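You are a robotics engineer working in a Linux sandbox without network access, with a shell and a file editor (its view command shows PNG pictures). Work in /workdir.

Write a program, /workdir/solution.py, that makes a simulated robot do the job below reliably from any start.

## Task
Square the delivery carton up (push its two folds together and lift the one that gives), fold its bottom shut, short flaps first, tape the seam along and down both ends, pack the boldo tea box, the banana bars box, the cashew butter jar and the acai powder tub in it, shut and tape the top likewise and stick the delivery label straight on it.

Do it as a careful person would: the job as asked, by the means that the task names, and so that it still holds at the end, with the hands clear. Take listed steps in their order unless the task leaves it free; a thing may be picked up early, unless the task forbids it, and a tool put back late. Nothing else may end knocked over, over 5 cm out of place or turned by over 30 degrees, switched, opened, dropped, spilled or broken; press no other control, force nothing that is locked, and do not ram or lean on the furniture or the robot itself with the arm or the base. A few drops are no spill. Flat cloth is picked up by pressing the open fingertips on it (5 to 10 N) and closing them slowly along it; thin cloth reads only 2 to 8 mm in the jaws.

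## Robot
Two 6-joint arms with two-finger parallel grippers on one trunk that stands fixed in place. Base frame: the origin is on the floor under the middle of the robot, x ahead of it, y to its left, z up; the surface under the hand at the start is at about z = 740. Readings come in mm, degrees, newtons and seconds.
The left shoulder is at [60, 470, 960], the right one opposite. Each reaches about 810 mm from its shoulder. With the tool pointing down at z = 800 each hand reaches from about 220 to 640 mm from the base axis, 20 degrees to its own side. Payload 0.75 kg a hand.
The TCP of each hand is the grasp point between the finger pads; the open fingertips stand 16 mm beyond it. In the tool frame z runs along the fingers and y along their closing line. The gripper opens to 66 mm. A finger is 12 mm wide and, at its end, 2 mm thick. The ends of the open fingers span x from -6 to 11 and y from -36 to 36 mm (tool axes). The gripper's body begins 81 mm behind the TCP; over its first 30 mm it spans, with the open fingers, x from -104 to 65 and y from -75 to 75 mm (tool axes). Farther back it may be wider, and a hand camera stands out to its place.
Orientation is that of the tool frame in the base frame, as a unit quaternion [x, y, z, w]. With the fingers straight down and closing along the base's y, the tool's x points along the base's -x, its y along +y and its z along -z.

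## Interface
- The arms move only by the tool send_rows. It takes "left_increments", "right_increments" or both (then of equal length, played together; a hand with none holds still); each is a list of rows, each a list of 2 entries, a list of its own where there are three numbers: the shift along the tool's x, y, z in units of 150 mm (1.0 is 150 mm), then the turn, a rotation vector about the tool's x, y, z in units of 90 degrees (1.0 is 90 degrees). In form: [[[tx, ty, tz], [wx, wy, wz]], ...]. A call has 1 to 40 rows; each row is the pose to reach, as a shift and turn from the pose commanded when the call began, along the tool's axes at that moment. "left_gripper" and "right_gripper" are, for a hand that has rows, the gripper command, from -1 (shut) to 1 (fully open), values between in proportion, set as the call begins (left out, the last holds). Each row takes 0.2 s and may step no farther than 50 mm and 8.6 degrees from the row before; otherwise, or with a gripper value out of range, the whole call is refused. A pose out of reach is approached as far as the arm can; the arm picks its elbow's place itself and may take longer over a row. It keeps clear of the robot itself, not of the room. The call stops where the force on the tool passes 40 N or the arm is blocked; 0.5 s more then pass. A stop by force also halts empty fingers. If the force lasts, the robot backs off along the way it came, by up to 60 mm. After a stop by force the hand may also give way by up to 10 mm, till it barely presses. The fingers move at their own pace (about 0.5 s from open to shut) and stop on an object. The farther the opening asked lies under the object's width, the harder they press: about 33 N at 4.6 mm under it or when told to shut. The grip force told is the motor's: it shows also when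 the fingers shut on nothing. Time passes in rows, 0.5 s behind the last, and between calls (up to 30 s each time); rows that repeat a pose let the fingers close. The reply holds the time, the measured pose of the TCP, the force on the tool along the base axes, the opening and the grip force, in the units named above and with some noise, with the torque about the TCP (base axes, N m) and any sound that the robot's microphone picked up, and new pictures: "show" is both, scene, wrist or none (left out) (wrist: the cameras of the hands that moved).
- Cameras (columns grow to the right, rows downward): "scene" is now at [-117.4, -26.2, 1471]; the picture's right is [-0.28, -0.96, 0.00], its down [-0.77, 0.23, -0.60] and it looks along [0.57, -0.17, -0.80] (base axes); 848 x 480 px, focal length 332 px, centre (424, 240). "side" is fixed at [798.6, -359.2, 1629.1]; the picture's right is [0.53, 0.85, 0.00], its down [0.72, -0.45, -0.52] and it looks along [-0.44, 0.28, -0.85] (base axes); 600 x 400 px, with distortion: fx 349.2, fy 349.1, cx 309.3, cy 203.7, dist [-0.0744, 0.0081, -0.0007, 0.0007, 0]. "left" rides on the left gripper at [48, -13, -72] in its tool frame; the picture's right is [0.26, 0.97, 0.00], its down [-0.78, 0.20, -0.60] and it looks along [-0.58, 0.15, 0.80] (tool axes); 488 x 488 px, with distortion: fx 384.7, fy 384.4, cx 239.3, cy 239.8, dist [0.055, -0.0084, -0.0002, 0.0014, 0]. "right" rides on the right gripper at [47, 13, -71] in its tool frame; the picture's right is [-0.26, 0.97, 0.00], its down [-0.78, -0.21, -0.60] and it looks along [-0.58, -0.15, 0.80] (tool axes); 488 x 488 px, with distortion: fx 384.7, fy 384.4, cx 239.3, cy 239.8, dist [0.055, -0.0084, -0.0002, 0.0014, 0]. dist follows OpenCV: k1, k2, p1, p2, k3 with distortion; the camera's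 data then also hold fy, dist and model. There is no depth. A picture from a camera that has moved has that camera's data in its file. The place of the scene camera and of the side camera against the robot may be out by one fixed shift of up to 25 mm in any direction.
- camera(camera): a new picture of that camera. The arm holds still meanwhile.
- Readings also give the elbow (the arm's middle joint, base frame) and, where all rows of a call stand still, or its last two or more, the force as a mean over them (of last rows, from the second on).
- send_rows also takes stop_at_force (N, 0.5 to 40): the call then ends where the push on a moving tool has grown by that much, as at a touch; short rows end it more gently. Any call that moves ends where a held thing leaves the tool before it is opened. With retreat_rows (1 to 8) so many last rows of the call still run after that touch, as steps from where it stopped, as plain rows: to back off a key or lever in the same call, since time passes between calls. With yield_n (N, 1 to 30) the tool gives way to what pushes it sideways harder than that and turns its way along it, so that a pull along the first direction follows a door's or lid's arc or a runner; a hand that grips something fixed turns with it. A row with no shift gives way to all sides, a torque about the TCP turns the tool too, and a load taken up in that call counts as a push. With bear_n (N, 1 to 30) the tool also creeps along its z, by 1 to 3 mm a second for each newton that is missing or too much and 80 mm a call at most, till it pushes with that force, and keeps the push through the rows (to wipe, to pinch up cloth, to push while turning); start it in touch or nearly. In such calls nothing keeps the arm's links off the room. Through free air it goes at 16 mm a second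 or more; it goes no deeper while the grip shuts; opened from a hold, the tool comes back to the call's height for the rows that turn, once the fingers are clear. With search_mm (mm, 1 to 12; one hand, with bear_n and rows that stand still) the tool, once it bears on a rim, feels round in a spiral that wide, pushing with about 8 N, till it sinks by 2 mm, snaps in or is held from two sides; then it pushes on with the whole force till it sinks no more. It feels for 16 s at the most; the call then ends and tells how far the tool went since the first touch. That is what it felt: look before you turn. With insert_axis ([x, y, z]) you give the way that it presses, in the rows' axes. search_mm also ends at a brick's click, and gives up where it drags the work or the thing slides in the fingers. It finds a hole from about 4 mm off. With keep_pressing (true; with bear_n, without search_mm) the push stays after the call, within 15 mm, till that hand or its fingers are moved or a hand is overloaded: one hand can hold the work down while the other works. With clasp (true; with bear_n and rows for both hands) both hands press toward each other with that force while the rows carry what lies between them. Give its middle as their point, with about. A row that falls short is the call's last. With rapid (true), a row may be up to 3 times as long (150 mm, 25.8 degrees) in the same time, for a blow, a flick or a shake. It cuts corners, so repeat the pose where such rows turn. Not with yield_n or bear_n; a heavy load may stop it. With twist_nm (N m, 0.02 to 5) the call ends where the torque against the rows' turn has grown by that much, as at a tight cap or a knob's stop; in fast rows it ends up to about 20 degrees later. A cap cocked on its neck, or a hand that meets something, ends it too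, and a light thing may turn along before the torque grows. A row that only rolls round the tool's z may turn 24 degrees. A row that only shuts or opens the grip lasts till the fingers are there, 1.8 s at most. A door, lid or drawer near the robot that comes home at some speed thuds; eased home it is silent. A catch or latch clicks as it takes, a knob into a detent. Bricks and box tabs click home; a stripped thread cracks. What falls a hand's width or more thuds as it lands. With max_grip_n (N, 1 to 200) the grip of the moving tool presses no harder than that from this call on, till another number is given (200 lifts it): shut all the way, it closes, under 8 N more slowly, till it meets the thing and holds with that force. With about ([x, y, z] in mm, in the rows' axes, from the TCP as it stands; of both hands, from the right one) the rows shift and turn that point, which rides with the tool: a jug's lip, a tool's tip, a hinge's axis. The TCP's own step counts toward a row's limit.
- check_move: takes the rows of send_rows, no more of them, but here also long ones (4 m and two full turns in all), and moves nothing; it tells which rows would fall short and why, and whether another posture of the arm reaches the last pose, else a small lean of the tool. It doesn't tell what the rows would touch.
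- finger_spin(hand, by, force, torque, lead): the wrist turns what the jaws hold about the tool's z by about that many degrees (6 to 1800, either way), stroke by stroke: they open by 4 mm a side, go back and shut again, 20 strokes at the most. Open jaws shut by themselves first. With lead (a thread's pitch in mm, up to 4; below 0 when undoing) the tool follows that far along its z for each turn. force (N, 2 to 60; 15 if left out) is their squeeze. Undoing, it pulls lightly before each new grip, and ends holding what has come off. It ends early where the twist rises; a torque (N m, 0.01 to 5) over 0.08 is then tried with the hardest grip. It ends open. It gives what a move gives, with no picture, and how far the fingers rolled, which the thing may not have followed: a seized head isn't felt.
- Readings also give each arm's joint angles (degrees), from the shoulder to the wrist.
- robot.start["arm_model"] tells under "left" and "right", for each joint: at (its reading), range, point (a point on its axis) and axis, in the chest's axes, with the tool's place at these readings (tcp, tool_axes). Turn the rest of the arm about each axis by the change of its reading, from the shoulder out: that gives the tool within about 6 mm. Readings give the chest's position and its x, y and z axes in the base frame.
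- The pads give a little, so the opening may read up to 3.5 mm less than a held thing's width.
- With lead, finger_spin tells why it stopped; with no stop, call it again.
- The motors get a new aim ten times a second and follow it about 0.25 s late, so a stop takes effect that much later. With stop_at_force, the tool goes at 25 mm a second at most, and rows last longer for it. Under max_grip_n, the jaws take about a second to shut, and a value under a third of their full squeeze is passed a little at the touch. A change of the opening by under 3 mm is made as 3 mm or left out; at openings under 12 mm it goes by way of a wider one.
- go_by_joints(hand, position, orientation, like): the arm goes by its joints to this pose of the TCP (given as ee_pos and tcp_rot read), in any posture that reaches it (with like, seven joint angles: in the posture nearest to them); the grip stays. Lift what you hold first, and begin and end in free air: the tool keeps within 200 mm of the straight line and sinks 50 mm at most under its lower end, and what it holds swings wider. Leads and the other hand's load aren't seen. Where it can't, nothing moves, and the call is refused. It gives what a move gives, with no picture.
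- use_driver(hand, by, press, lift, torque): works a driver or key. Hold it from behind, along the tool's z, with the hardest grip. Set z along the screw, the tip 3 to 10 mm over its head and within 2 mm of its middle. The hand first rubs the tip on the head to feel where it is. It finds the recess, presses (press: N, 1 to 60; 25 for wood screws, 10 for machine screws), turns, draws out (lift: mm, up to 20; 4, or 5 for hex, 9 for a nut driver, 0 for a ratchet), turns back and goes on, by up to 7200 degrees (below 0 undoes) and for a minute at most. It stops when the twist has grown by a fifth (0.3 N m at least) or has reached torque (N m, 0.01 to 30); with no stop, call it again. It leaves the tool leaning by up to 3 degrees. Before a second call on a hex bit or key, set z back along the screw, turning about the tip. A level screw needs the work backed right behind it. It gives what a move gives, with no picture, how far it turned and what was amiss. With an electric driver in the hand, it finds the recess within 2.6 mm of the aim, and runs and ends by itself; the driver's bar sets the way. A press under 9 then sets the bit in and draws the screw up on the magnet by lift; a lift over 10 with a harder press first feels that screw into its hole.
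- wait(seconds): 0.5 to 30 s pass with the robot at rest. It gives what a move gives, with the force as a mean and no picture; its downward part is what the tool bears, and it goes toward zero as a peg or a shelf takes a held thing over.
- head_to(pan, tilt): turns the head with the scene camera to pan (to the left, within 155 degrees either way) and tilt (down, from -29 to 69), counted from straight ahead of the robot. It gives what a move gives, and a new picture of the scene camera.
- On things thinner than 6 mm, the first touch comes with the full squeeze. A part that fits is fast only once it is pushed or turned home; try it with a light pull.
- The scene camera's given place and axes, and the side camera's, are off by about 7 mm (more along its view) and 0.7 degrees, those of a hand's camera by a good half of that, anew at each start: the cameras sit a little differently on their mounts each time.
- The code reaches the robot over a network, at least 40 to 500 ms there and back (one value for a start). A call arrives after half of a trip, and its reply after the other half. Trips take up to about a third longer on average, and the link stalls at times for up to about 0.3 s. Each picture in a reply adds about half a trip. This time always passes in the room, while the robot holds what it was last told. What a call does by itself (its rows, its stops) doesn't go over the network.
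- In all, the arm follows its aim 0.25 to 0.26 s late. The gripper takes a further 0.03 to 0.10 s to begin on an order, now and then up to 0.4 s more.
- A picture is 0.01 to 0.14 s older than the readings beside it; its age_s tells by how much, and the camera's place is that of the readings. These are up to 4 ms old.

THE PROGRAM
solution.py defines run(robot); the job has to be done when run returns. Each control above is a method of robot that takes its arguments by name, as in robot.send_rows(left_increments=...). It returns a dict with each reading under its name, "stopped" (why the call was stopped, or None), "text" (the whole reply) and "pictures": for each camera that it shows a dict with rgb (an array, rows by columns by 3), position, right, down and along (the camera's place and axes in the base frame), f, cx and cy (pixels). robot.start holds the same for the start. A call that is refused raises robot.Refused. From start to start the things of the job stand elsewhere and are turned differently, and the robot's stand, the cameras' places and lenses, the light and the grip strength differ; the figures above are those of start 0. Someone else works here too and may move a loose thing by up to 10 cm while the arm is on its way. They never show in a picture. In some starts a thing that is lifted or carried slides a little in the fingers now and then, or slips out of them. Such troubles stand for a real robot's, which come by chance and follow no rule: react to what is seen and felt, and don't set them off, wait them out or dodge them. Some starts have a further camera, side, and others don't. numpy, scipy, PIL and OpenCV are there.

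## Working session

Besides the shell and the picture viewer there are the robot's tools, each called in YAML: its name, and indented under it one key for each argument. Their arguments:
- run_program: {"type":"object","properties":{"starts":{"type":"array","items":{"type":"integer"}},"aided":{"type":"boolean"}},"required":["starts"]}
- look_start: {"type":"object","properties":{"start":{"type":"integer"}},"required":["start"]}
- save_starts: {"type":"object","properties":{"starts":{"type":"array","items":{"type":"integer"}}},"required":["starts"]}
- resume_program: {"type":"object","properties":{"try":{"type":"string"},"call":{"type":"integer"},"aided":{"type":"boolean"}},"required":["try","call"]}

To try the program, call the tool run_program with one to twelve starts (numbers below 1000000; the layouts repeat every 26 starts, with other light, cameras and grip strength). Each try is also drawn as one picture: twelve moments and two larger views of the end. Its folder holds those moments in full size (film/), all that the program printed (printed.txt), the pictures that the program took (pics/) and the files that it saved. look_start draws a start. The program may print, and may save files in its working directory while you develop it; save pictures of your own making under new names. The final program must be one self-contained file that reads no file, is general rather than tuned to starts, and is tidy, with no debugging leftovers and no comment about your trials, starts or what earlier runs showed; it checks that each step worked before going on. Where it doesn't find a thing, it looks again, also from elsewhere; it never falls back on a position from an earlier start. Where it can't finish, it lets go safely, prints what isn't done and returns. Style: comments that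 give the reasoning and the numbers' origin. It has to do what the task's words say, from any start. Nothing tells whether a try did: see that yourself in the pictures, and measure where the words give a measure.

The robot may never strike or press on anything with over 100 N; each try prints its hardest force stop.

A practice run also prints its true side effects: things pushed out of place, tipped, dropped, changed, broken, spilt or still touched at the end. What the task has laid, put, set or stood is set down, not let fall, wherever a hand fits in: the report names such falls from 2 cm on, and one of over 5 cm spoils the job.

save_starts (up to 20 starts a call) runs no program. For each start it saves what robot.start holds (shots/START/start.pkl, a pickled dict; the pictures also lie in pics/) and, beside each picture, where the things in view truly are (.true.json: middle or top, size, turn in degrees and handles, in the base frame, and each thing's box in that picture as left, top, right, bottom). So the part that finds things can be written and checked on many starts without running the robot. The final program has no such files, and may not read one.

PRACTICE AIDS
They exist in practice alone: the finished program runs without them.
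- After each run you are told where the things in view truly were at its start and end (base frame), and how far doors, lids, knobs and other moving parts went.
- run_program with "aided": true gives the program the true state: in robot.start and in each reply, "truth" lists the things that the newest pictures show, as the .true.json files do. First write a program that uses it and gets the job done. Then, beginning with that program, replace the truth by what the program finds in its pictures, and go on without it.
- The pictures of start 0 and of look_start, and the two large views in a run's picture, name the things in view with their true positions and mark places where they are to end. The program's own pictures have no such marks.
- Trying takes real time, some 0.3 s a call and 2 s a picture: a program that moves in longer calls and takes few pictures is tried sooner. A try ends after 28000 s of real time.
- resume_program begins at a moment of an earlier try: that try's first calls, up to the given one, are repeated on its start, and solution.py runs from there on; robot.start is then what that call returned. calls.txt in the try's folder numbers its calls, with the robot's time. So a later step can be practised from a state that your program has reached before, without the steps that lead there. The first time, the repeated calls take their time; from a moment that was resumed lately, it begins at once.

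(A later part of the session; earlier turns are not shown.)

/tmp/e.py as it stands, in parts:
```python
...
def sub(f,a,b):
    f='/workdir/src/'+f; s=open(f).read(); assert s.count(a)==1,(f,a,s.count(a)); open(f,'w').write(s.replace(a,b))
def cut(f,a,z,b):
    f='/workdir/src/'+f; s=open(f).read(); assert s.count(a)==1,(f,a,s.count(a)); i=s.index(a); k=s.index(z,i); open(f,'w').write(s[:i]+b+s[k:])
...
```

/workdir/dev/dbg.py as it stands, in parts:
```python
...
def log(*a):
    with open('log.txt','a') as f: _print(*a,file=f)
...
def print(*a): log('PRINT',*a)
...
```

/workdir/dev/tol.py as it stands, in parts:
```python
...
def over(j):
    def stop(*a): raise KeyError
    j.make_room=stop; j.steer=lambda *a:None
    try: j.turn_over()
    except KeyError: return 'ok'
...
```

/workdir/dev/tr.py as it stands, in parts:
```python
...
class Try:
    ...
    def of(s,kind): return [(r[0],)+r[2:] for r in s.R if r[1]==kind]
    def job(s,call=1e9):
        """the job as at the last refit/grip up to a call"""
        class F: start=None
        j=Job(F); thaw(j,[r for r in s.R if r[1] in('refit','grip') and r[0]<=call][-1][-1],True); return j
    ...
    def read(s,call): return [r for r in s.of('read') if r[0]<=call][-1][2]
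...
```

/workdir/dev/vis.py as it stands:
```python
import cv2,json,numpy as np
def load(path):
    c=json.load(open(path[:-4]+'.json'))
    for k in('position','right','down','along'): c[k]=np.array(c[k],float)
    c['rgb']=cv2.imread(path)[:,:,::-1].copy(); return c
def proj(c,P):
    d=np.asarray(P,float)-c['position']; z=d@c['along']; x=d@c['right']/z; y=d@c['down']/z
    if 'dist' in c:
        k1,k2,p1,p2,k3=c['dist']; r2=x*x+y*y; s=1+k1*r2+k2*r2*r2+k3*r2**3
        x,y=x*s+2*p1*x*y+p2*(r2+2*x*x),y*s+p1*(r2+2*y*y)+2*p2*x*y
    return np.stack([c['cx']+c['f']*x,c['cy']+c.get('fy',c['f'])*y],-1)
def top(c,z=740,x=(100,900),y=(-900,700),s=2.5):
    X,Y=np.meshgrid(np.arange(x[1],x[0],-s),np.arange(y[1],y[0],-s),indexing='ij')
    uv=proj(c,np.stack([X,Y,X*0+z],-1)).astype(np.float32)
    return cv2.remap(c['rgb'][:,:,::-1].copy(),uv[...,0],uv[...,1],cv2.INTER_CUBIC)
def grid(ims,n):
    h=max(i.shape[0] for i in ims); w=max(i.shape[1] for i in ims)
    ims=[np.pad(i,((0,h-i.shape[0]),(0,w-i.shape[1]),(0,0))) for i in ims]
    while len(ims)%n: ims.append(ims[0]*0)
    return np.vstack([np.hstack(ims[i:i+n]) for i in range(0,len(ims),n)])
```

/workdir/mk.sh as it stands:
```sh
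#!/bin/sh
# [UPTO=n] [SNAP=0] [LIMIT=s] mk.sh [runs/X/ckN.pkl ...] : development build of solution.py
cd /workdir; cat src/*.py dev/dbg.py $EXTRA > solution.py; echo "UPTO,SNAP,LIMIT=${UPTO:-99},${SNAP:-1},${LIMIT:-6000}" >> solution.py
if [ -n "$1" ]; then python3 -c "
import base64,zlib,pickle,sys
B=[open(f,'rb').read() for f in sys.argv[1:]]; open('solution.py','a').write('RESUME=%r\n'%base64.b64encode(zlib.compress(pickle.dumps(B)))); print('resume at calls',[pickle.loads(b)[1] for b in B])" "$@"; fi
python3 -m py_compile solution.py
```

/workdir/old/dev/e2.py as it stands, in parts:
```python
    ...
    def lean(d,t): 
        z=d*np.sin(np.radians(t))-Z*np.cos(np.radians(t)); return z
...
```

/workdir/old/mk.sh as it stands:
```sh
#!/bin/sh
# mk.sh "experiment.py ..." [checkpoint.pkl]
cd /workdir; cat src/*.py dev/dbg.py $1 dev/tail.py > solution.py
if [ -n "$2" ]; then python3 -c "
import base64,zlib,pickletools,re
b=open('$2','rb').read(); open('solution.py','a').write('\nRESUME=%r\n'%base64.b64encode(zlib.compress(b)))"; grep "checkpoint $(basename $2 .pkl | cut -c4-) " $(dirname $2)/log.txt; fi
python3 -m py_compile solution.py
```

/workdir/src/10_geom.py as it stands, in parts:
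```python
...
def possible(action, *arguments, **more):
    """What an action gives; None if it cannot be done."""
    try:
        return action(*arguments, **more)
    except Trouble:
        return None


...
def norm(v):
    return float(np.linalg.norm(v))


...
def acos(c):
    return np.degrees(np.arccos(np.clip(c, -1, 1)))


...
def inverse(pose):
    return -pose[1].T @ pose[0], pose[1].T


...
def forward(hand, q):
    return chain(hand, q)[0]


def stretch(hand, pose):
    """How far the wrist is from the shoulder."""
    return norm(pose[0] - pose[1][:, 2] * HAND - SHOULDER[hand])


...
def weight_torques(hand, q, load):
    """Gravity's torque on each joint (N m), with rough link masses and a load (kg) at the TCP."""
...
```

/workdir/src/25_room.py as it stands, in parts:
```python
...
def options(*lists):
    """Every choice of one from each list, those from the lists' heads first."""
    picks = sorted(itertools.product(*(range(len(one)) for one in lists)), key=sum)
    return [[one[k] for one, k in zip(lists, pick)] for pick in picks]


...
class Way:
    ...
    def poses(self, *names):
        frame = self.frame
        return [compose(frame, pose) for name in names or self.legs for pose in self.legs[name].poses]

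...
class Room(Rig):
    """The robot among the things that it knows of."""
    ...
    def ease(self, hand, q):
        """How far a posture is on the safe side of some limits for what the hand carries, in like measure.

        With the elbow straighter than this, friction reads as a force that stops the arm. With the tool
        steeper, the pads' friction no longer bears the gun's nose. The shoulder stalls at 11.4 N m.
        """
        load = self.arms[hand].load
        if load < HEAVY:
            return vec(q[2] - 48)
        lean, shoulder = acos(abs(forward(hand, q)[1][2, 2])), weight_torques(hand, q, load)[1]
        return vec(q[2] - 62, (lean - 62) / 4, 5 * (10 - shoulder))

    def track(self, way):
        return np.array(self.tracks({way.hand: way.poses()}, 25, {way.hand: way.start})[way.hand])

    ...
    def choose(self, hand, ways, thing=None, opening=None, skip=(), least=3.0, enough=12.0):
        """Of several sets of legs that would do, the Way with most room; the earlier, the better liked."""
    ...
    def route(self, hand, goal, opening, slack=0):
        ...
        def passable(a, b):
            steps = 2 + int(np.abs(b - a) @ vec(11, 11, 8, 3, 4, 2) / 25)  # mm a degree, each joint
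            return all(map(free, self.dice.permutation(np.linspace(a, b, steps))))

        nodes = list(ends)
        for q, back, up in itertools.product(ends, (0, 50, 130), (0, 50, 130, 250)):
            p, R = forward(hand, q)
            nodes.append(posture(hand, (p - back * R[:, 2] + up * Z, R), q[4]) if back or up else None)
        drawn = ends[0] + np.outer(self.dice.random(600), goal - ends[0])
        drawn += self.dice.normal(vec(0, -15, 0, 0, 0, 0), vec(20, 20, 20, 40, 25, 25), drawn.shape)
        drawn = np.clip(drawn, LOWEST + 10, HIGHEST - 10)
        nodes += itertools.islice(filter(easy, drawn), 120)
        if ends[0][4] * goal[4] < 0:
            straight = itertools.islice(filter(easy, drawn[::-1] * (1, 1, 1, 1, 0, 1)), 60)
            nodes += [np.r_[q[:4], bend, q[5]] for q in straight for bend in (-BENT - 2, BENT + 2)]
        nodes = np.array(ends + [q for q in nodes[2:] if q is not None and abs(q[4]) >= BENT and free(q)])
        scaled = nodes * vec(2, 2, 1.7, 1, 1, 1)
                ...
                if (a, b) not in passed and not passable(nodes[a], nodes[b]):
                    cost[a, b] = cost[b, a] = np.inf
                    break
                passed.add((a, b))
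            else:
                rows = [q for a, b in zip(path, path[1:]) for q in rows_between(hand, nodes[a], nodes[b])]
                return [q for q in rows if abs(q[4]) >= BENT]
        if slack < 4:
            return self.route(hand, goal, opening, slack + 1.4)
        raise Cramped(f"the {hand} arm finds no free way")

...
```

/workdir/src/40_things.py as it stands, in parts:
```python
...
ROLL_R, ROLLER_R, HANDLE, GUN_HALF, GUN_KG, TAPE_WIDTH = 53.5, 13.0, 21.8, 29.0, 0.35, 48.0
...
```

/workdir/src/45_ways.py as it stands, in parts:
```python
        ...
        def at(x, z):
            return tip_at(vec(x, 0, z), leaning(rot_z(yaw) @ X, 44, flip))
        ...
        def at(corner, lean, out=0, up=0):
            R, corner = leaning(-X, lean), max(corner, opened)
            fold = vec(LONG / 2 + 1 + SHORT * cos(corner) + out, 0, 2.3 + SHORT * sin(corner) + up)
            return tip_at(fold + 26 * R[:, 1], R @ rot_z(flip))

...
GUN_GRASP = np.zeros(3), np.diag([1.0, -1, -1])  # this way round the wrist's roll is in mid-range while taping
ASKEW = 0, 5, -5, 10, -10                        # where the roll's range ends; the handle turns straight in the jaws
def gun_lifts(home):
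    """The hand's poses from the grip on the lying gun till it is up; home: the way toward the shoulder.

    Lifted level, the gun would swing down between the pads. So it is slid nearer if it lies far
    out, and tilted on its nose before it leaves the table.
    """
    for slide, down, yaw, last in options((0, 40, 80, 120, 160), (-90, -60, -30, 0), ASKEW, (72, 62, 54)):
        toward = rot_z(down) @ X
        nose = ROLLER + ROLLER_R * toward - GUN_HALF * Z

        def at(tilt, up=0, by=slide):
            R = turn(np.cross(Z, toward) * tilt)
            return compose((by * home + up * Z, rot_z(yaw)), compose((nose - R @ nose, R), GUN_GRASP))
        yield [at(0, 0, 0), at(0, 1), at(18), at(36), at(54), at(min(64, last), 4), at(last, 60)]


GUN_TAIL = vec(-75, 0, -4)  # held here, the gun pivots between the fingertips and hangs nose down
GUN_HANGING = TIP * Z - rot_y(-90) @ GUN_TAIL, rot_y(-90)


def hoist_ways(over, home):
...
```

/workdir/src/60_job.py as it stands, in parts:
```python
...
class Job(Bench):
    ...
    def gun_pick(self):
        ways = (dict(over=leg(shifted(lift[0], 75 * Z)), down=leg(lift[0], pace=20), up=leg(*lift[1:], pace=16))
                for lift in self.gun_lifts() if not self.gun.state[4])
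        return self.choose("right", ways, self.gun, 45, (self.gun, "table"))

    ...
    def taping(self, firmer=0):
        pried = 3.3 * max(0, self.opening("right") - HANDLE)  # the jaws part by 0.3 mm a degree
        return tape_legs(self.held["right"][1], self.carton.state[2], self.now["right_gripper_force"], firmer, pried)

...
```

```bash
cd /workdir && cd dev && cat pv.py | head -20 && cat > x12.py <<'E'
from tr import *
import re,time
seen=set(); SL=[]
old=Room.route
def route(self,hand,goal,opening,slack=0): SL.append(slack); return old(self,hand,goal,opening,slack)
Room.route=route
for d in sorted(sum([glob.glob('/workdir/runs/%s_start*'%r) for r in ('085','087','090','097')],[]))[::-1]:
    n=int(d.split('start')[-1])
    if n%26 in seen or n%2!=int(sys.argv[1]): continue
    t=Try(d); m=list(re.finditer(r"#(\d+) t(\d+) up R .* o2\d.*\n    chose R \['behind",open(d+'/log.txt').read()))
    if not m: continue
    seen.add(n%26); c=int(m[-1][1]); j=t.job(c); r=t.read(c); F=j.now['right_gripper_force']=t.job(t.of('grip')[0][0]).now['right_gripper_force']
    pick=j.gun_pick(); q0=j.track(pick)[-1]; j.arms['right'].q=q0
    j.things.remove(j.gun); j.held['right']=j.gun,inverse(GUN_GRASP); j.arms['right'].load=GUN_KG; j.now['right_opening']=21.8
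    way=j.choose("right", [j.taping()], j.carton, None, (j.carton, "left", "stand"), least=-10); out=[]
    for back in (0,0,0,1,1):
        if back: j.arms['left'].q=np.r_[0,-25,95,j.arms['left'].q[3:]]; j.arms['right'].q=j.track(way)[-1]
        SL[:]=[]; t0=time.time(); T=possible(j.route,'right',q0 if back else way.start,0)
        if not T: out.append('NONE'); continue
        U=np.array([forward('right',q)[1][2] for q in T]); lean=np.degrees(np.arccos(abs(U[:,2])))
        out.append('%d/%d/%d s%.0f r%d %.0fs'%(lean.min(),(lean-25*U[:,0].clip(0)).min(),10*U[:,0].max(),max(SL),len(T),time.time()-t0))
    print(n%26,n,'F%d'%F,'lift',round(acos(abs(forward('right',q0)[1][2,2]))),'slid',round(norm((pick.poses('up')[0][0]-pick.poses('down')[0][0])[:2])),' | '.join(out),flush=True)
E
(timeout 550 python3 x12.py 0 > /tmp/a0 2>&1 & timeout 550 python3 x12.py 1 > /tmp/a1 2>&1; wait); sort -n /tmp/a0 /tmp/a1
```

```text
import glob,pickle,time,sys,json,os
for f in sorted(glob.glob('/workdir/src/*.py')): exec(compile(open(f).read(),f,'exec'))
np.set_printoptions(precision=1,suppress=True,linewidth=170)
from vis import grid
def tour(d):
    E=pickle.load(open(d+'/err.pkl','rb')); V=[]; T={}
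    for n,c,q,t in pickle.load(open(d+'/tour.pkl','rb')):
        c['rgb']=cv2.imdecode(c['rgb'],1); V.append(View(n,c,q).correct(E)); T.update({k['name']:k for k in t})
    return V,T
def crop(v,P,size=300,marks=(),pad=12):
    uv=v.project(np.array(P)); c=(uv.min(0)+uv.max(0))/2; k=size/(np.ptp(uv,axis=0).max()+pad*2); M=np.array([[k,0,size/2-k*c[0]],[0,k,size/2-k*c[1]]])
    a=cv2.warpAffine(np.ascontiguousarray(v.rgb[:,:,::-1]),M,(size,size),flags=cv2.INTER_CUBIC)
    for p in uv: cv2.circle(a,tuple(np.int32((M@[*p,1])*16)),14,(255,0,255),-1,cv2.LINE_AA,4)
    return a
def overlay(v,partsets,k=1,box=None,others=()):
    a=cv2.resize(np.ascontiguousarray(v.rgb[:,:,::-1]),None,fx=k,fy=k,interpolation=cv2.INTER_CUBIC); allp=[]
    for parts,c in zip(partsets,[(255,0,255),(0,200,0),(255,128,0),(0,0,255)]*9):
        P=seen_marks(v,parts,list(others),max(3,max(max(p.half) for p in parts)/25))[2]
        if len(P): allp.append(v.project(P))
        for p in v.project(P): cv2.circle(a,tuple(np.int32(((p+.5)*k-.5)*16)),10,c,-1,cv2.LINE_AA,4)
                                        ~~~~~~~~~~~~~~^^^
                      ~~~~~~~~~^^^^^^
           ~~~~~~~~~~~^^^^^^^^^^^^^^^^^^^^^^^^^^^^^^^^^^^^^^^^^^^^^^^^^^
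    for lift in self.gun_lifts() if not self.gun.state[4])
    for rank, legs in enumerate(ways):
    pick=j.gun_pick(); q0=j.track(pick)[-1]; j.arms['right'].q=q0
    return self.choose("right", ways, self.gun, 45, (self.gun, "table"))
  File "/workdir/dev/x12.py", line 13, in <module>
  File "/workdir/src/25_room.py", line 180, in choose
  File "/workdir/src/60_job.py", line 444, in <genexpr>
  File "/workdir/src/60_job.py", line 445, in gun_pick
0 26 F32 lift 62 slid 40 64/44/9 s0 r48 1s | 60/38/8 s0 r55 2s | 62/44/9 s0 r48 1s | 62/47/9 s0 r47 2s | 60/41/9 s0 r48 2s
IndexError: index 4 is out of bounds for axis 0 with size 4
Traceback (most recent call last):
1 27 F33 lift 72 slid 0 63/41/9 s0 r45 1s | 62/47/9 s0 r51 1s | 63/43/9 s0 r44 2s | 63/42/9 s0 r47 2s | 62/43/9 s0 r43 2s
2 28 F31 lift 54 slid 160 52/37/9 s0 r43 1s | 53/37/8 s0 r44 1s | 53/38/9 s0 r44 1s | 54/35/8 s0 r43 3s | 53/34/8 s0 r40 2s
3 29 F30 lift 62 slid 0 60/43/9 s0 r43 1s | 60/39/9 s0 r45 1s | 60/39/9 s0 r45 1s | 61/46/9 s0 r46 3s | 61/43/9 s0 r45 2s
4 30 F32 lift 72 slid 0 62/40/8 s0 r44 1s | 65/45/9 s0 r53 2s | 67/45/9 s0 r54 2s | 65/45/9 s0 r47 3s | 65/49/9 s0 r45 1s
5 31 F33 lift 72 slid 40 65/42/9 s0 r45 1s | 63/42/9 s0 r47 2s | 66/45/9 s0 r46 1s | 65/45/9 s0 r44 1s | 69/52/9 s0 r45 2s
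6 32 F33 lift 72 slid 0 62/40/9 s0 r44 1s | 66/46/9 s0 r47 1s | 62/40/9 s0 r49 1s | 63/47/9 s0 r44 1s | 62/45/9 s0 r50 2s
7 33 F33 lift 72 slid 80 65/42/9 s0 r45 1s | 69/46/9 s0 r46 1s | 62/40/8 s0 r45 1s | 63/41/8 s0 r45 1s | 62/45/9 s0 r43 2s
8 34 F32 lift 72 slid 40 62/41/9 s0 r46 1s | 62/40/8 s0 r43 1s | 62/43/9 s0 r42 1s | 65/43/9 s0 r48 2s | 62/42/9 s0 r43 2s
10 36 F27 lift 72 slid 120 62/41/9 s0 r46 1s | 68/47/9 s0 r45 1s | 63/40/8 s0 r49 2s | 67/51/9 s0 r44 2s | 67/46/9 s0 r47 2s
11 37 F25 lift 72 slid 120 64/43/9 s0 r48 1s | 62/45/9 s0 r48 1s | 65/46/9 s0 r44 1s | 64/45/9 s0 r48 1s | 63/46/9 s0 r42 1s
12 116 F33 lift 62 slid 0 60/40/9 s0 r46 1s | 60/45/9 s0 r46 1s | 60/42/9 s0 r48 1s | 62/44/9 s0 r46 2s | 60/40/8 s0 r44 2s
13 117 F32 lift 72 slid 0 64/42/9 s0 r44 1s | 62/40/8 s0 r49 1s | 62/40/9 s0 r48 1s | 67/51/9 s0 r48 2s | 63/41/9 s0 r45 1s
14 118 F30 lift 62 slid 160 61/43/9 s0 r48 2s | 60/38/9 s0 r47 2s | 60/40/9 s0 r44 1s | 62/42/9 s0 r45 2s | 62/50/9 s0 r46 2s
15 119 F29 lift 72 slid 0 65/42/9 s0 r45 1s | 64/43/9 s0 r48 1s | 64/45/9 s0 r47 1s | 69/49/9 s0 r43 1s | 64/46/9 s0 r44 1s
16 120 F33 lift 72 slid 40 63/44/9 s0 r46 1s | 62/45/9 s0 r47 1s | 62/41/9 s0 r52 1s | 66/47/9 s0 r44 2s | 62/42/9 s0 r43 2s
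17 121 F32 lift 72 slid 0 62/40/9 s0 r46 1s | 62/40/8 s0 r47 1s | 64/44/9 s0 r45 2s | 66/44/9 s0 r47 2s | 63/42/9 s0 r48 4s
18 122 F26 lift 72 slid 0 63/40/9 s0 r46 1s | 63/42/9 s0 r47 1s | 64/42/9 s0 r48 1s | 63/43/9 s0 r48 2s | 66/46/9 s0 r45 2s
19 123 F20 lift 62 slid 80 60/43/9 s0 r45 1s | 61/48/9 s0 r45 2s | 62/50/9 s0 r47 1s | 60/41/9 s0 r45 2s | 61/47/9 s0 r43 2s
20 46 F33 lift 62 slid 160 62/41/9 s0 r46 2s | 61/40/8 s0 r43 1s | 61/41/9 s0 r50 1s | 60/46/9 s0 r46 2s | 61/40/8 s0 r42 2s
21 125 F33 lift 62 slid 0 60/41/9 s0 r45 1s | 60/38/8 s0 r45 1s | 62/43/9 s0 r46 1s | 60/42/9 s0 r48 2s | 62/41/9 s0 r46 2s
22 126 F20 lift 72 slid 0 62/41/9 s0 r46 1s | 62/43/9 s0 r52 1s | 62/42/9 s0 r45 1s | 63/42/9 s0 r50 3s | 64/47/9 s0 r47 2s
23 127 F28 lift 72 slid 40 62/42/9 s0 r46 1s | 62/40/9 s0 r51 1s | 64/48/9 s0 r54 1s | 64/46/9 s0 r48 2s | 62/40/8 s0 r45 2s
24 128 F21 lift 54 slid 160 52/37/9 s0 r43 1s | 52/38/8 s0 r42 1s | 53/35/9 s0 r48 1s | 54/35/8 s0 r42 1s | 52/39/9 s0 r42 2s
25 51 F33 lift 62 slid 0 60/40/8 s0 r44 1s | 63/46/9 s0 r47 1s | 60/42/9 s0 r42 1s | 61/41/9 s0 r45 2s | 61/39/8 s0 r44 2s
```

```bash
cd /workdir && rm -rf src097 && cp -r src src097 && cd dev && cat > ed1.py <<'E'
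from e import *
sub(R,'''        With the elbow straighter than this, friction reads as a force that stops the arm. With the tool
        steeper, the pads' friction no longer bears the gun's nose. The shoulder stalls at 11.4 N m.
''','''        With the elbow straighter than this, friction reads as a force that stops the arm. With the tool
        steeper, the pads' friction no longer bears the gun's nose; a raised nose needs more margin, since
        it would swing right over. The shoulder stalls at 11.4 N m.
''')
sub(R,'''        lean, shoulder = acos(abs(forward(hand, q)[1][2, 2])), weight_torques(hand, q, load)[1]
''','''        up, shoulder = forward(hand, q)[1][2], weight_torques(hand, q, load)[1]
        lean = acos(abs(up[2])) - 16 * max(0, up[0])
''')
sub(W,'''ASKEW, (72, 62, 54)):''','''ASKEW, (0, 1, 2)):''')
sub(W,'''        yield [at(0, 0, 0), at(0, 1), at(18), at(36), at(54), at(min(64, last), 4), at(last, 60)]
''','''        off_table = (at(64, 4), at(72, 60)), (at(62, 4), at(64, 60)), (at(54, 4), at(64, 60, slide + 50))
        yield [at(0, 0, 0), at(0, 1), at(18), at(36), at(54), *off_table[last]]
''')
E
cat e.py; python3 ed1.py; sed -i 's/pick=j.gun_pick();/j.gun.state=np.r_[j.gun.state[:4],0]; pick=j.gun_pick();/' x12.py
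(timeout 550 python3 x12.py 0 > /tmp/a0 2>&1 & timeout 550 python3 x12.py 1 > /tmp/a1 2>&1; wait); sort -n /tmp/a0 /tmp/a1
```

```text
import sys; sys.path.insert(0,'/workdir/dev')
def sub(f,a,b):
    f='/workdir/src/'+f; s=open(f).read(); assert s.count(a)==1,(f,a,s.count(a)); open(f,'w').write(s.replace(a,b))
def cut(f,a,z,b):
    f='/workdir/src/'+f; s=open(f).read(); assert s.count(a)==1,(f,a,s.count(a)); i=s.index(a); k=s.index(z,i); open(f,'w').write(s[:i]+b+s[k:])
W,J,B,R,G,S,F,T='45_ways.py','60_job.py','50_bench.py','25_room.py','20_rig.py','30_sight.py','35_fit.py','40_things.py'
0 26 F32 lift 64 slid 40 65/53/9 s0 r48 1s | 61/61/0 s1 r43 3s | 64/60/9 s0 r53 2s | 64/55/9 s0 r45 3s | 64/54/9 s0 r52 4s
1 27 F33 lift 72 slid 0 66/49/9 s1 r51 3s | 70/53/9 s0 r58 2s | 57/57/0 s1 r51 4s | 72/55/9 s0 r50 4s | 71/55/9 s0 r47 3s
2 28 F31 lift 64 slid 160 67/53/9 s0 r49 2s | 64/55/9 s0 r52 1s | 62/62/1 s0 r51 2s | 58/53/9 s1 r47 8s | 64/54/9 s0 r47 3s
3 29 F30 lift 64 slid 0 65/54/9 s0 r50 1s | 67/61/9 s0 r50 1s | 63/55/9 s0 r49 2s | 64/54/9 s0 r50 4s | 64/61/9 s0 r46 3s
4 30 F32 lift 72 slid 0 65/53/9 s0 r49 1s | 70/53/9 s0 r53 1s | 59/51/9 s1 r51 3s | 71/56/9 s0 r45 2s | 72/59/9 s0 r46 3s
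5 31 F33 lift 72 slid 40 68/55/9 s0 r49 2s | 71/55/9 s0 r48 1s | 66/54/9 s0 r52 2s | 70/54/9 s0 r56 5s | 62/54/9 s0 r49 3s
6 32 F33 lift 72 slid 0 68/53/9 s0 r50 2s | 71/59/9 s0 r48 1s | 68/58/9 s0 r50 2s | 68/54/9 s0 r46 2s | 65/56/9 s0 r50 2s
7 33 F33 lift 72 slid 80 68/55/9 s0 r49 1s | 66/57/9 s0 r50 1s | 66/57/9 s0 r54 2s | 71/55/9 s0 r44 3s | 71/53/9 s0 r45 2s
8 34 F32 lift 72 slid 40 67/55/9 s0 r48 2s | 61/50/9 s1 r48 3s | 70/57/9 s0 r53 1s | 71/55/9 s0 r48 4s | 72/56/9 s0 r47 3s
9 35 F32 lift 72 slid 80 69/56/9 s0 r46 2s | 66/53/9 s1 r53 4s | 64/58/9 s0 r49 1s | 62/54/9 s0 r46 3s | 65/54/9 s0 r45 3s
10 36 F27 lift 72 slid 120 71/55/9 s0 r47 2s | 62/50/9 s1 r52 4s | 61/49/9 s1 r49 4s | 71/55/9 s0 r49 4s | 71/54/9 s0 r49 3s
11 37 F25 lift 72 slid 120 67/54/9 s0 r48 1s | 73/55/9 s0 r50 2s | 62/57/9 s0 r57 2s | 63/55/9 s0 r46 3s | 72/54/9 s0 r50 3s
12 116 F33 lift 64 slid 0 67/53/9 s0 r50 1s | 63/53/9 s0 r54 2s | 65/56/9 s0 r54 1s | 64/56/9 s0 r50 3s | 64/58/9 s0 r47 4s
13 117 F32 lift 72 slid 0 68/54/9 s0 r51 2s | 67/54/9 s0 r50 2s | 70/54/9 s0 r56 2s | 72/55/9 s0 r50 3s | 70/56/9 s0 r49 3s
14 118 F30 lift 64 slid 160 66/56/9 s0 r46 1s | 65/58/9 s0 r53 2s | 66/53/9 s0 r47 1s | 64/55/9 s0 r50 3s | 64/55/9 s0 r48 3s
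15 119 F29 lift 72 slid 0 68/55/9 s0 r49 2s | 69/57/9 s0 r48 2s | 66/51/9 s1 r47 4s | 62/54/9 s0 r46 3s | 71/55/9 s0 r46 3s
16 120 F33 lift 72 slid 40 64/53/9 s0 r48 1s | 72/59/9 s0 r57 1s | 65/55/9 s0 r58 2s | 66/56/9 s0 r51 3s | 72/58/9 s0 r51 3s
17 121 F32 lift 72 slid 0 58/49/9 s1 r53 3s | 51/51/0 s3 r46 5s | 66/50/9 s1 r49 4s | 69/53/9 s0 r48 3s | 72/54/9 s0 r47 3s
18 122 F26 lift 72 slid 0 61/44/9 s3 r48 5s | 71/56/9 s0 r51 2s | 73/57/9 s0 r50 1s | 70/55/9 s0 r49 3s | 70/58/9 s0 r49 4s
19 123 F20 lift 64 slid 80 68/53/9 s0 r50 1s | 66/53/9 s0 r51 2s | 64/61/9 s0 r49 1s | 64/58/9 s0 r48 3s | 64/58/9 s0 r51 3s
20 46 F33 lift 64 slid 160 65/53/9 s0 r45 2s | 63/58/9 s0 r58 2s | 65/50/9 s1 r46 3s | 64/56/9 s0 r52 3s | 63/51/9 s1 r46 6s
21 125 F33 lift 64 slid 0 66/57/9 s0 r49 2s | 63/48/9 s1 r52 3s | 65/55/9 s0 r55 1s | 63/55/9 s0 r49 3s | 63/53/9 s0 r50 3s
22 126 F20 lift 72 slid 0 62/62/0 s0 r51 1s | 66/49/9 s1 r53 4s | 71/56/9 s0 r55 2s | 72/54/9 s0 r50 3s | 71/56/9 s0 r51 3s
23 127 F28 lift 72 slid 40 72/55/9 s0 r50 2s | 65/55/9 s0 r50 2s | 69/51/9 s1 r56 3s | 72/62/9 s0 r50 4s | 66/57/9 s0 r45 3s
24 128 F21 lift 64 slid 160 66/53/9 s0 r48 2s | 63/54/9 s0 r56 1s | 65/55/9 s0 r54 1s | 64/58/9 s0 r44 3s | 64/55/9 s0 r46 3s
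25 51 F33 lift 64 slid 0 66/55/9 s0 r48 2s | 65/53/9 s0 r49 2s | 68/56/9 s0 r53 1s | 64/59/9 s0 r49 3s | 64/58/9 s0 r52 4s
```

```bash
cd /workdir/dev && python3 - <<'E'
from e import *
sub(R,"slack + 1.4)","2 * slack + 0.28)")
s=open('x12.py').read()
s=s.replace("        U=np.array","        ALL.append(np.array([np.r_[q,forward('right',q)[0],stretch('right',forward('right',q))] for q in T]))\n        U=np.array").replace("seen=set();","ALL=[]; seen=set();")
s+="""
print('min',np.percentile([a.min(0) for a in ALL],[0,10,50],axis=0).round().tolist()); print('max',np.percentile([a.max(0) for a in ALL],[50,90,100],axis=0).round().tolist())
"""
open('x12.py','w').write(s)
E
mkdir -p /tmp/o && cp pv.py tr.py x12.py vis.py /tmp/o/ && sed -i 's#/workdir/src/#/workdir/src097/#' /tmp/o/pv.py
(timeout 550 python3 x12.py 0 > /tmp/a0 2>&1 & (cd /tmp/o; timeout 550 python3 x12.py 0 > /tmp/a1 2>&1); wait); cat /tmp/a0; tail -2 /tmp/a1
```

```text
24 128 F21 lift 64 slid 160 66/53/9 s0 r48 2s | 63/54/9 s0 r56 1s | 65/55/9 s0 r54 1s | 64/58/9 s0 r44 2s | 64/55/9 s0 r46 3s
22 126 F20 lift 72 slid 0 62/62/0 s0 r51 1s | 66/52/9 s0 r52 3s | 63/54/9 s0 r64 2s | 62/56/9 s0 r50 4s | 71/55/9 s0 r52 3s
18 122 F26 lift 72 slid 0 62/59/3 s0 r52 4s | 65/54/9 s0 r51 4s | 62/55/9 s0 r59 2s | 68/53/9 s0 r47 4s | 72/54/9 s0 r47 2s
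16 120 F33 lift 72 slid 40 64/53/9 s0 r48 1s | 72/59/9 s0 r57 1s | 65/55/9 s0 r58 2s | 66/56/9 s0 r51 3s | 72/58/9 s0 r51 3s
14 118 F30 lift 64 slid 160 66/56/9 s0 r46 1s | 65/58/9 s0 r53 2s | 66/53/9 s0 r47 1s | 64/55/9 s0 r50 3s | 64/55/9 s0 r48 3s
12 116 F33 lift 64 slid 0 67/53/9 s0 r50 1s | 63/53/9 s0 r54 2s | 65/56/9 s0 r54 1s | 64/56/9 s0 r50 3s | 64/58/9 s0 r47 4s
2 28 F31 lift 64 slid 160 67/53/9 s0 r49 2s | 64/55/9 s0 r52 1s | 62/62/1 s0 r51 2s | 62/52/9 s0 r48 8s | 64/56/9 s0 r48 3s
20 46 F33 lift 64 slid 160 65/53/9 s0 r45 2s | 63/58/9 s0 r58 2s | 66/54/9 s0 r50 3s | 64/56/9 s0 r48 3s | 64/53/9 s0 r50 3s
10 36 F27 lift 72 slid 120 71/55/9 s0 r47 2s | 67/58/9 s1 r52 6s | 68/53/9 s0 r56 2s | 67/58/9 s0 r48 3s | 71/55/9 s0 r49 3s
8 34 F32 lift 72 slid 40 67/55/9 s0 r48 2s | 70/60/9 s0 r49 3s | 66/56/9 s0 r47 1s | 72/58/9 s0 r48 3s | 70/57/9 s0 r47 3s
6 32 F33 lift 72 slid 0 68/53/9 s0 r50 2s | 71/59/9 s0 r48 1s | 68/58/9 s0 r50 2s | 68/54/9 s0 r46 2s | 65/56/9 s0 r50 2s
4 30 F32 lift 72 slid 0 65/53/9 s0 r49 1s | 70/53/9 s0 r53 1s | 71/54/9 s0 r55 3s | 71/60/9 s0 r48 3s | 70/58/9 s0 r47 3s
0 26 F32 lift 64 slid 40 65/53/9 s0 r48 1s | 61/61/0 s0 r43 3s | 66/55/9 s0 r56 1s | 64/55/9 s0 r53 4s | 64/57/9 s0 r49 4s
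min [[-125.0, -19.0, 64.0, -108.0, -60.0, -47.0, -45.0, -1037.0, 819.0, 302.0], [-60.0, -7.0, 65.0, -74.0, -60.0, -40.0, 252.0, -846.0, 847.0, 304.0], [-40.0, 5.0, 70.0, -71.0, -59.0, 59.0, 321.0, -651.0, 856.0, 451.0]]
max [[8.0, 51.0, 95.0, 92.0, 114.0, 125.0, 671.0, -229.0, 1270.0, 529.0], [70.0, 55.0, 131.0, 100.0, 120.0, 147.0, 699.0, -36.0, 1358.0, 541.0], [71.0, 57.0, 132.0, 114.0, 121.0, 162.0, 733.0, 11.0, 1427.0, 544.0]]
min [[-125.0, -19.0, 64.0, -108.0, -60.0, -47.0, -45.0, -1037.0, 819.0, 302.0], [-60.0, -7.0, 65.0, -74.0, -60.0, -40.0, 252.0, -846.0, 847.0, 304.0], [-40.0, 5.0, 70.0, -71.0, -59.0, 59.0, 321.0, -651.0, 856.0, 451.0]]
max [[8.0, 51.0, 95.0, 92.0, 114.0, 125.0, 671.0, -229.0, 1270.0, 529.0], [70.0, 55.0, 131.0, 100.0, 120.0, 147.0, 699.0, -36.0, 1358.0, 541.0], [71.0, 57.0, 132.0, 114.0, 121.0, 162.0, 733.0, 11.0, 1427.0, 544.0]]mkdir: cannot create directory ‘/tmp/o’: File exists
bash: cd: /tmp/o: Not a directory
```

```bash
cd /workdir/dev && mkdir -p /tmp/oldsrc && cp pv.py tr.py x12.py vis.py /tmp/oldsrc/ && sed -i 's#/workdir/src/#/workdir/src097/#' /tmp/oldsrc/pv.py && cd /tmp/oldsrc && timeout 550 python3 x12.py 0 2>&1 | tail -2
```

```text
min [[-68.0, -14.0, 62.0, -76.0, -60.0, -41.0, 246.0, -873.0, 836.0, 298.0], [-60.0, -9.0, 66.0, -72.0, -60.0, -39.0, 254.0, -768.0, 850.0, 303.0], [-40.0, 6.0, 69.0, -71.0, -59.0, 59.0, 365.0, -648.0, 859.0, 453.0]]
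max [[8.0, 51.0, 95.0, 82.0, 112.0, 124.0, 677.0, -230.0, 1232.0, 530.0], [70.0, 55.0, 131.0, 91.0, 120.0, 137.0, 706.0, -36.0, 1338.0, 539.0], [72.0, 57.0, 132.0, 109.0, 123.0, 162.0, 721.0, -29.0, 1431.0, 546.0]]
```

```bash
cd /workdir/dev && python3 - <<'E'
from e import *
sub(R,"self.dice.random(600)","self.dice.random(2000)")
E
(timeout 550 python3 x12.py 0 > /tmp/a0 2>&1 & timeout 550 python3 x12.py 1 > /tmp/a1 2>&1; wait); sort -n /tmp/a0 /tmp/a1
```

```text
0 26 F32 lift 64 slid 40 64/57/9 s0 r49 1s | 62/51/9 s1 r48 5s | 64/55/9 s0 r53 2s | 64/54/9 s0 r50 4s | 64/54/9 s0 r46 3s
max [[10.0, 52.0, 94.0, 94.0, 113.0, 130.0, 673.0, -226.0, 1282.0, 529.0], [70.0, 55.0, 131.0, 104.0, 116.0, 141.0, 696.0, -35.0, 1361.0, 541.0], [73.0, 57.0, 132.0, 114.0, 122.0, 156.0, 713.0, 2.0, 1440.0, 548.0]]
max [[8.0, 51.0, 98.0, 92.0, 113.0, 123.0, 674.0, -229.0, 1244.0, 528.0], [71.0, 55.0, 131.0, 108.0, 120.0, 137.0, 699.0, -38.0, 1342.0, 538.0], [72.0, 57.0, 132.0, 131.0, 121.0, 157.0, 726.0, -18.0, 1411.0, 546.0]]
min [[-69.0, -25.0, 63.0, -76.0, -60.0, -42.0, 213.0, -1019.0, 816.0, 298.0], [-60.0, -13.0, 66.0, -74.0, -60.0, -39.0, 251.0, -790.0, 850.0, 304.0], [-40.0, 5.0, 70.0, -71.0, -59.0, 59.0, 362.0, -669.0, 859.0, 442.0]]
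min [[-73.0, -22.0, 62.0, -103.0, -61.0, -50.0, 161.0, -1048.0, 847.0, 299.0], [-62.0, -13.0, 65.0, -77.0, -60.0, -39.0, 251.0, -868.0, 848.0, 303.0], [-46.0, 3.0, 70.0, -71.0, -59.0, 59.0, 359.0, -681.0, 866.0, 455.0]]
1 27 F33 lift 72 slid 0 69/53/9 s0 r50 1s | 62/53/9 s0 r59 1s | 66/57/9 s0 r51 2s | 67/56/9 s0 r47 2s | 72/54/9 s0 r48 3s
2 28 F31 lift 64 slid 160 64/55/9 s0 r49 1s | 64/55/9 s0 r57 3s | 64/58/9 s0 r47 1s | 64/55/9 s0 r46 2s | 62/59/9 s0 r51 4s
3 29 F30 lift 64 slid 0 65/59/9 s0 r50 1s | 64/54/9 s0 r48 1s | 63/54/9 s0 r52 2s | 64/53/9 s0 r46 3s | 64/57/9 s0 r48 4s
4 30 F32 lift 72 slid 0 71/55/9 s0 r50 1s | 62/58/9 s0 r53 3s | 63/52/9 s1 r57 5s | 72/55/9 s0 r47 3s | 72/55/9 s0 r50 4s
5 31 F33 lift 72 slid 40 69/55/9 s0 r50 1s | 67/57/9 s0 r49 2s | 70/57/9 s0 r56 1s | 67/56/9 s0 r49 3s | 62/61/9 s0 r47 3s
6 32 F33 lift 72 slid 0 72/54/9 s0 r50 1s | 64/54/9 s0 r48 1s | 70/55/9 s0 r47 2s | 65/57/9 s0 r49 2s | 66/55/9 s0 r48 3s
7 33 F33 lift 72 slid 80 70/57/9 s0 r50 1s | 70/56/9 s0 r48 1s | 65/59/9 s0 r53 1s | 71/58/9 s0 r48 2s | 69/58/9 s0 r49 3s
8 34 F32 lift 72 slid 40 69/56/9 s0 r50 1s | 67/56/9 s0 r52 1s | 62/55/9 s0 r53 2s | 72/57/9 s0 r49 3s | 72/56/9 s0 r50 4s
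9 35 F32 lift 72 slid 80 66/59/9 s0 r49 1s | 72/58/9 s0 r53 2s | 71/55/9 s0 r56 2s | 71/53/9 s0 r52 4s | 66/54/9 s0 r47 4s
10 36 F27 lift 72 slid 120 68/59/9 s0 r50 1s | 69/56/9 s0 r54 2s | 69/56/9 s0 r49 1s | 70/55/9 s0 r48 3s | 71/58/9 s0 r49 3s
11 37 F25 lift 72 slid 120 67/56/9 s0 r50 1s | 65/54/9 s0 r47 1s | 68/54/9 s0 r48 1s | 72/58/9 s0 r46 3s | 68/54/9 s0 r47 3s
12 116 F33 lift 64 slid 0 65/61/9 s0 r50 1s | 67/58/9 s0 r54 1s | 67/53/9 s0 r54 1s | 64/59/9 s0 r52 4s | 64/56/9 s0 r49 4s
13 117 F32 lift 72 slid 0 71/57/9 s0 r50 1s | 66/55/9 s0 r53 1s | 70/60/9 s0 r54 1s | 71/61/9 s0 r52 3s | 71/54/9 s0 r46 3s
14 118 F30 lift 64 slid 160 64/61/9 s0 r50 1s | 64/59/9 s0 r52 2s | 64/61/9 s0 r48 2s | 64/56/9 s0 r47 2s | 64/56/9 s0 r47 4s
15 119 F29 lift 72 slid 0 70/57/9 s0 r49 1s | 70/56/9 s0 r47 2s | 70/55/9 s0 r55 1s | 68/55/9 s0 r50 3s | 70/57/9 s0 r49 2s
16 120 F33 lift 72 slid 40 67/55/9 s0 r52 1s | 66/56/9 s0 r51 1s | 67/55/9 s0 r52 2s | 68/56/9 s0 r48 3s | 67/55/9 s0 r46 3s
17 121 F32 lift 72 slid 0 69/54/9 s0 r49 1s | 66/55/9 s0 r52 2s | 66/55/9 s0 r53 2s | 67/57/9 s0 r46 3s | 64/57/9 s0 r47 2s
18 122 F26 lift 72 slid 0 68/54/9 s0 r49 1s | 67/56/9 s0 r55 2s | 64/63/1 s0 r47 1s | 72/54/9 s0 r53 4s | 70/57/9 s0 r50 2s
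19 123 F20 lift 64 slid 80 65/55/9 s0 r49 1s | 66/56/9 s0 r49 2s | 64/59/9 s0 r48 1s | 64/61/9 s0 r49 3s | 64/56/9 s0 r50 4s
20 46 F33 lift 64 slid 160 63/58/9 s0 r49 1s | 63/56/9 s0 r53 1s | 67/56/9 s0 r51 2s | 64/56/9 s0 r50 3s | 62/58/9 s0 r48 3s
21 125 F33 lift 64 slid 0 65/61/9 s0 r50 1s | 66/55/9 s0 r55 1s | 64/54/9 s0 r49 2s | 63/56/9 s0 r49 4s | 63/54/9 s0 r55 3s
22 126 F20 lift 72 slid 0 67/55/9 s0 r51 1s | 68/58/9 s0 r53 2s | 70/56/9 s0 r56 1s | 62/56/9 s0 r47 3s | 63/53/9 s0 r49 4s
23 127 F28 lift 72 slid 40 65/56/9 s0 r51 1s | 64/55/9 s0 r55 2s | 64/60/6 s0 r56 2s | 71/53/9 s0 r54 3s | 67/59/9 s0 r49 3s
24 128 F21 lift 64 slid 160 64/56/9 s0 r50 1s | 66/56/9 s0 r48 1s | 64/57/9 s0 r52 2s | 64/56/9 s0 r48 3s | 64/54/9 s0 r48 3s
25 51 F33 lift 64 slid 0 65/55/9 s0 r49 1s | 66/55/9 s0 r50 1s | 66/53/9 s0 r49 2s | 64/54/9 s0 r51 4s | 64/54/9 s0 r45 3s
```

```bash
cd /workdir/dev && python3 - <<'E'
from e import *
sub(W,'''    for slide, down, yaw, last in options((0, 40, 80, 120, 160), (-90, -60, -30, 0), ASKEW, (0, 1, 2)):
''','''    ends = (64, 72, 0), (62, 64, 0), (54, 64, 50)  # its tilt on leaving the table and when up, and mm drawn in between
    for slide, down, yaw, (low, high, nearer) in options((0, 40, 80, 120, 160), (-90, -60, -30, 0), ASKEW, ends):
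''')
cut(W,"        off_table = ","\n\n\nGUN_TAIL","        yield [at(0, 0, 0), at(0, 1), at(18), at(36), at(54), at(low, 4), at(high, 60, slide + nearer)]")
E
cd /workdir; awk 'length>120' src/*.py; diff -r src097 src; ./mk.sh; timeout 575 ./dry.py 2>&1 | tail -30
```

```text
diff -r src097/25_room.py src/25_room.py
152c152,153
<         steeper, the pads' friction no longer bears the gun's nose. The shoulder stalls at 11.4 N m.
---
>         steeper, the pads' friction no longer bears the gun's nose; a raised nose needs more margin, since
>         it would swing right over. The shoulder stalls at 11.4 N m.
157c158,159
<         lean, shoulder = acos(abs(forward(hand, q)[1][2, 2])), weight_torques(hand, q, load)[1]
---
>         up, shoulder = forward(hand, q)[1][2], weight_torques(hand, q, load)[1]
>         lean = acos(abs(up[2])) - 16 * max(0, up[0])
220c222
<         drawn = ends[0] + np.outer(self.dice.random(600), goal - ends[0])
---
>         drawn = ends[0] + np.outer(self.dice.random(2000), goal - ends[0])
250c252
<             return self.route(hand, goal, opening, slack + 1.4)
---
>             return self.route(hand, goal, opening, 2 * slack + 0.28)
diff -r src097/45_ways.py src/45_ways.py
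237c237,238
<     for slide, down, yaw, last in options((0, 40, 80, 120, 160), (-90, -60, -30, 0), ASKEW, (72, 62, 54)):
---
>     ends = (64, 72, 0), (62, 64, 0), (54, 64, 50)  # its tilt on leaving the table and when up, and mm drawn in between
>     for slide, down, yaw, (low, high, nearer) in options((0, 40, 80, 120, 160), (-90, -60, -30, 0), ASKEW, ends):
244c245
<         yield [at(0, 0, 0), at(0, 1), at(18), at(36), at(54), at(min(64, last), 4), at(last, 60)]
---
>         yield [at(0, 0, 0), at(0, 1), at(18), at(36), at(54), at(low, 4), at(high, 60, slide + nearer)]
0: == 12 stick the label on #338 t803 real 34 shifts 5 exc 0 | END #367 t862 real 36
1: == 12 stick the label on #386 t886 real 43 shifts 8 exc 0 | END #415 t944 real 44
2: == 12 stick the label on #358 t851 real 40 shifts 6 exc 0 | END #387 t912 real 41
3: == 12 stick the label on #373 t872 real 42 shifts 8 exc 0 | END #402 t932 real 43
4: == 12 stick the label on #390 t896 real 44 shifts 8 exc 0 | END #419 t954 real 45
5: == 12 stick the label on #361 t840 real 38 shifts 6 exc 0 | END #390 t899 real 39
6: == 12 stick the label on #372 t879 real 46 shifts 7 exc 0 | END #401 t938 real 47
7: == 12 stick the label on #377 t875 real 42 shifts 7 exc 1 |   EXC sol.Cramped: the left hand has no room or reach for its next move < choose:655 < choose:2698 < take_label:2545 < stick_label:2560 < go:2752
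  WHY left ['over', 'down', 'up'] 24 reachable of 32 [-12.  -7.  -7.  -6.  -4.  -4.]
    [ over[-4] down[-1] up[40]
    {'carton': -4}
END #378 t878 real 42
8: == 12 stick the label on #356 t827 real 47 shifts 6 exc 0 | END #385 t887 real 49
9: == 12 stick the label on #361 t841 real 42 shifts 6 exc 0 | END #390 t900 real 43
10: == 12 stick the label on #347 t819 real 39 shifts 6 exc 0 | END #376 t878 real 40
11: == 12 stick the label on #356 t830 real 38 shifts 5 exc 0 | END #385 t891 real 39
12: == 12 stick the label on #357 t837 real 42 shifts 6 exc 0 | END #386 t896 real 43
13: == 12 stick the label on #379 t895 real 40 shifts 8 exc 0 | END #408 t953 real 41
14: == 12 stick the label on #358 t842 real 42 shifts 6 exc 0 | END #387 t902 real 43
15: == 12 stick the label on #364 t850 real 39 shifts 6 exc 0 | END #395 t919 real 40
16: == 12 stick the label on #345 t812 real 63 shifts 5 exc 0 | END #374 t871 real 64
17: == 12 stick the label on #366 t853 real 53 shifts 7 exc 0 | END #395 t913 real 54
18: == 12 stick the label on #351 t824 real 35 shifts 6 exc 0 | END #380 t883 real 37
19: == 12 stick the label on #334 t779 real 36 shifts 5 exc 0 | END #363 t838 real 37
20: == 12 stick the label on #346 t820 real 41 shifts 6 exc 0 | END #375 t879 real 42
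21: == 12 stick the label on #366 t857 real 42 shifts 7 exc 0 | END #395 t916 real 43
22: == 12 stick the label on #372 t861 real 45 shifts 6 exc 0 | END #401 t920 real 46
23: == 12 stick the label on #389 t882 real 44 shifts 8 exc 0 | END #418 t942 real 45
24: == 12 stick the label on #352 t839 real 43 shifts 6 exc 0 | END #381 t899 real 44
25: == 12 stick the label on #348 t811 real 35 shifts 6 exc 0 | END #377 t871 real 36
```

```bash
cd /workdir && cat src/*.py > solution.py && python3 -m py_compile solution.py && cp solution.py final_098.py && grep -c "" solution.py && grep -n -E "open\(|pickle|truth|import os" solution.py
```

```text
2624
2107:    def break_open(self, left, right):
2143:            self.break_open(left, right)
```

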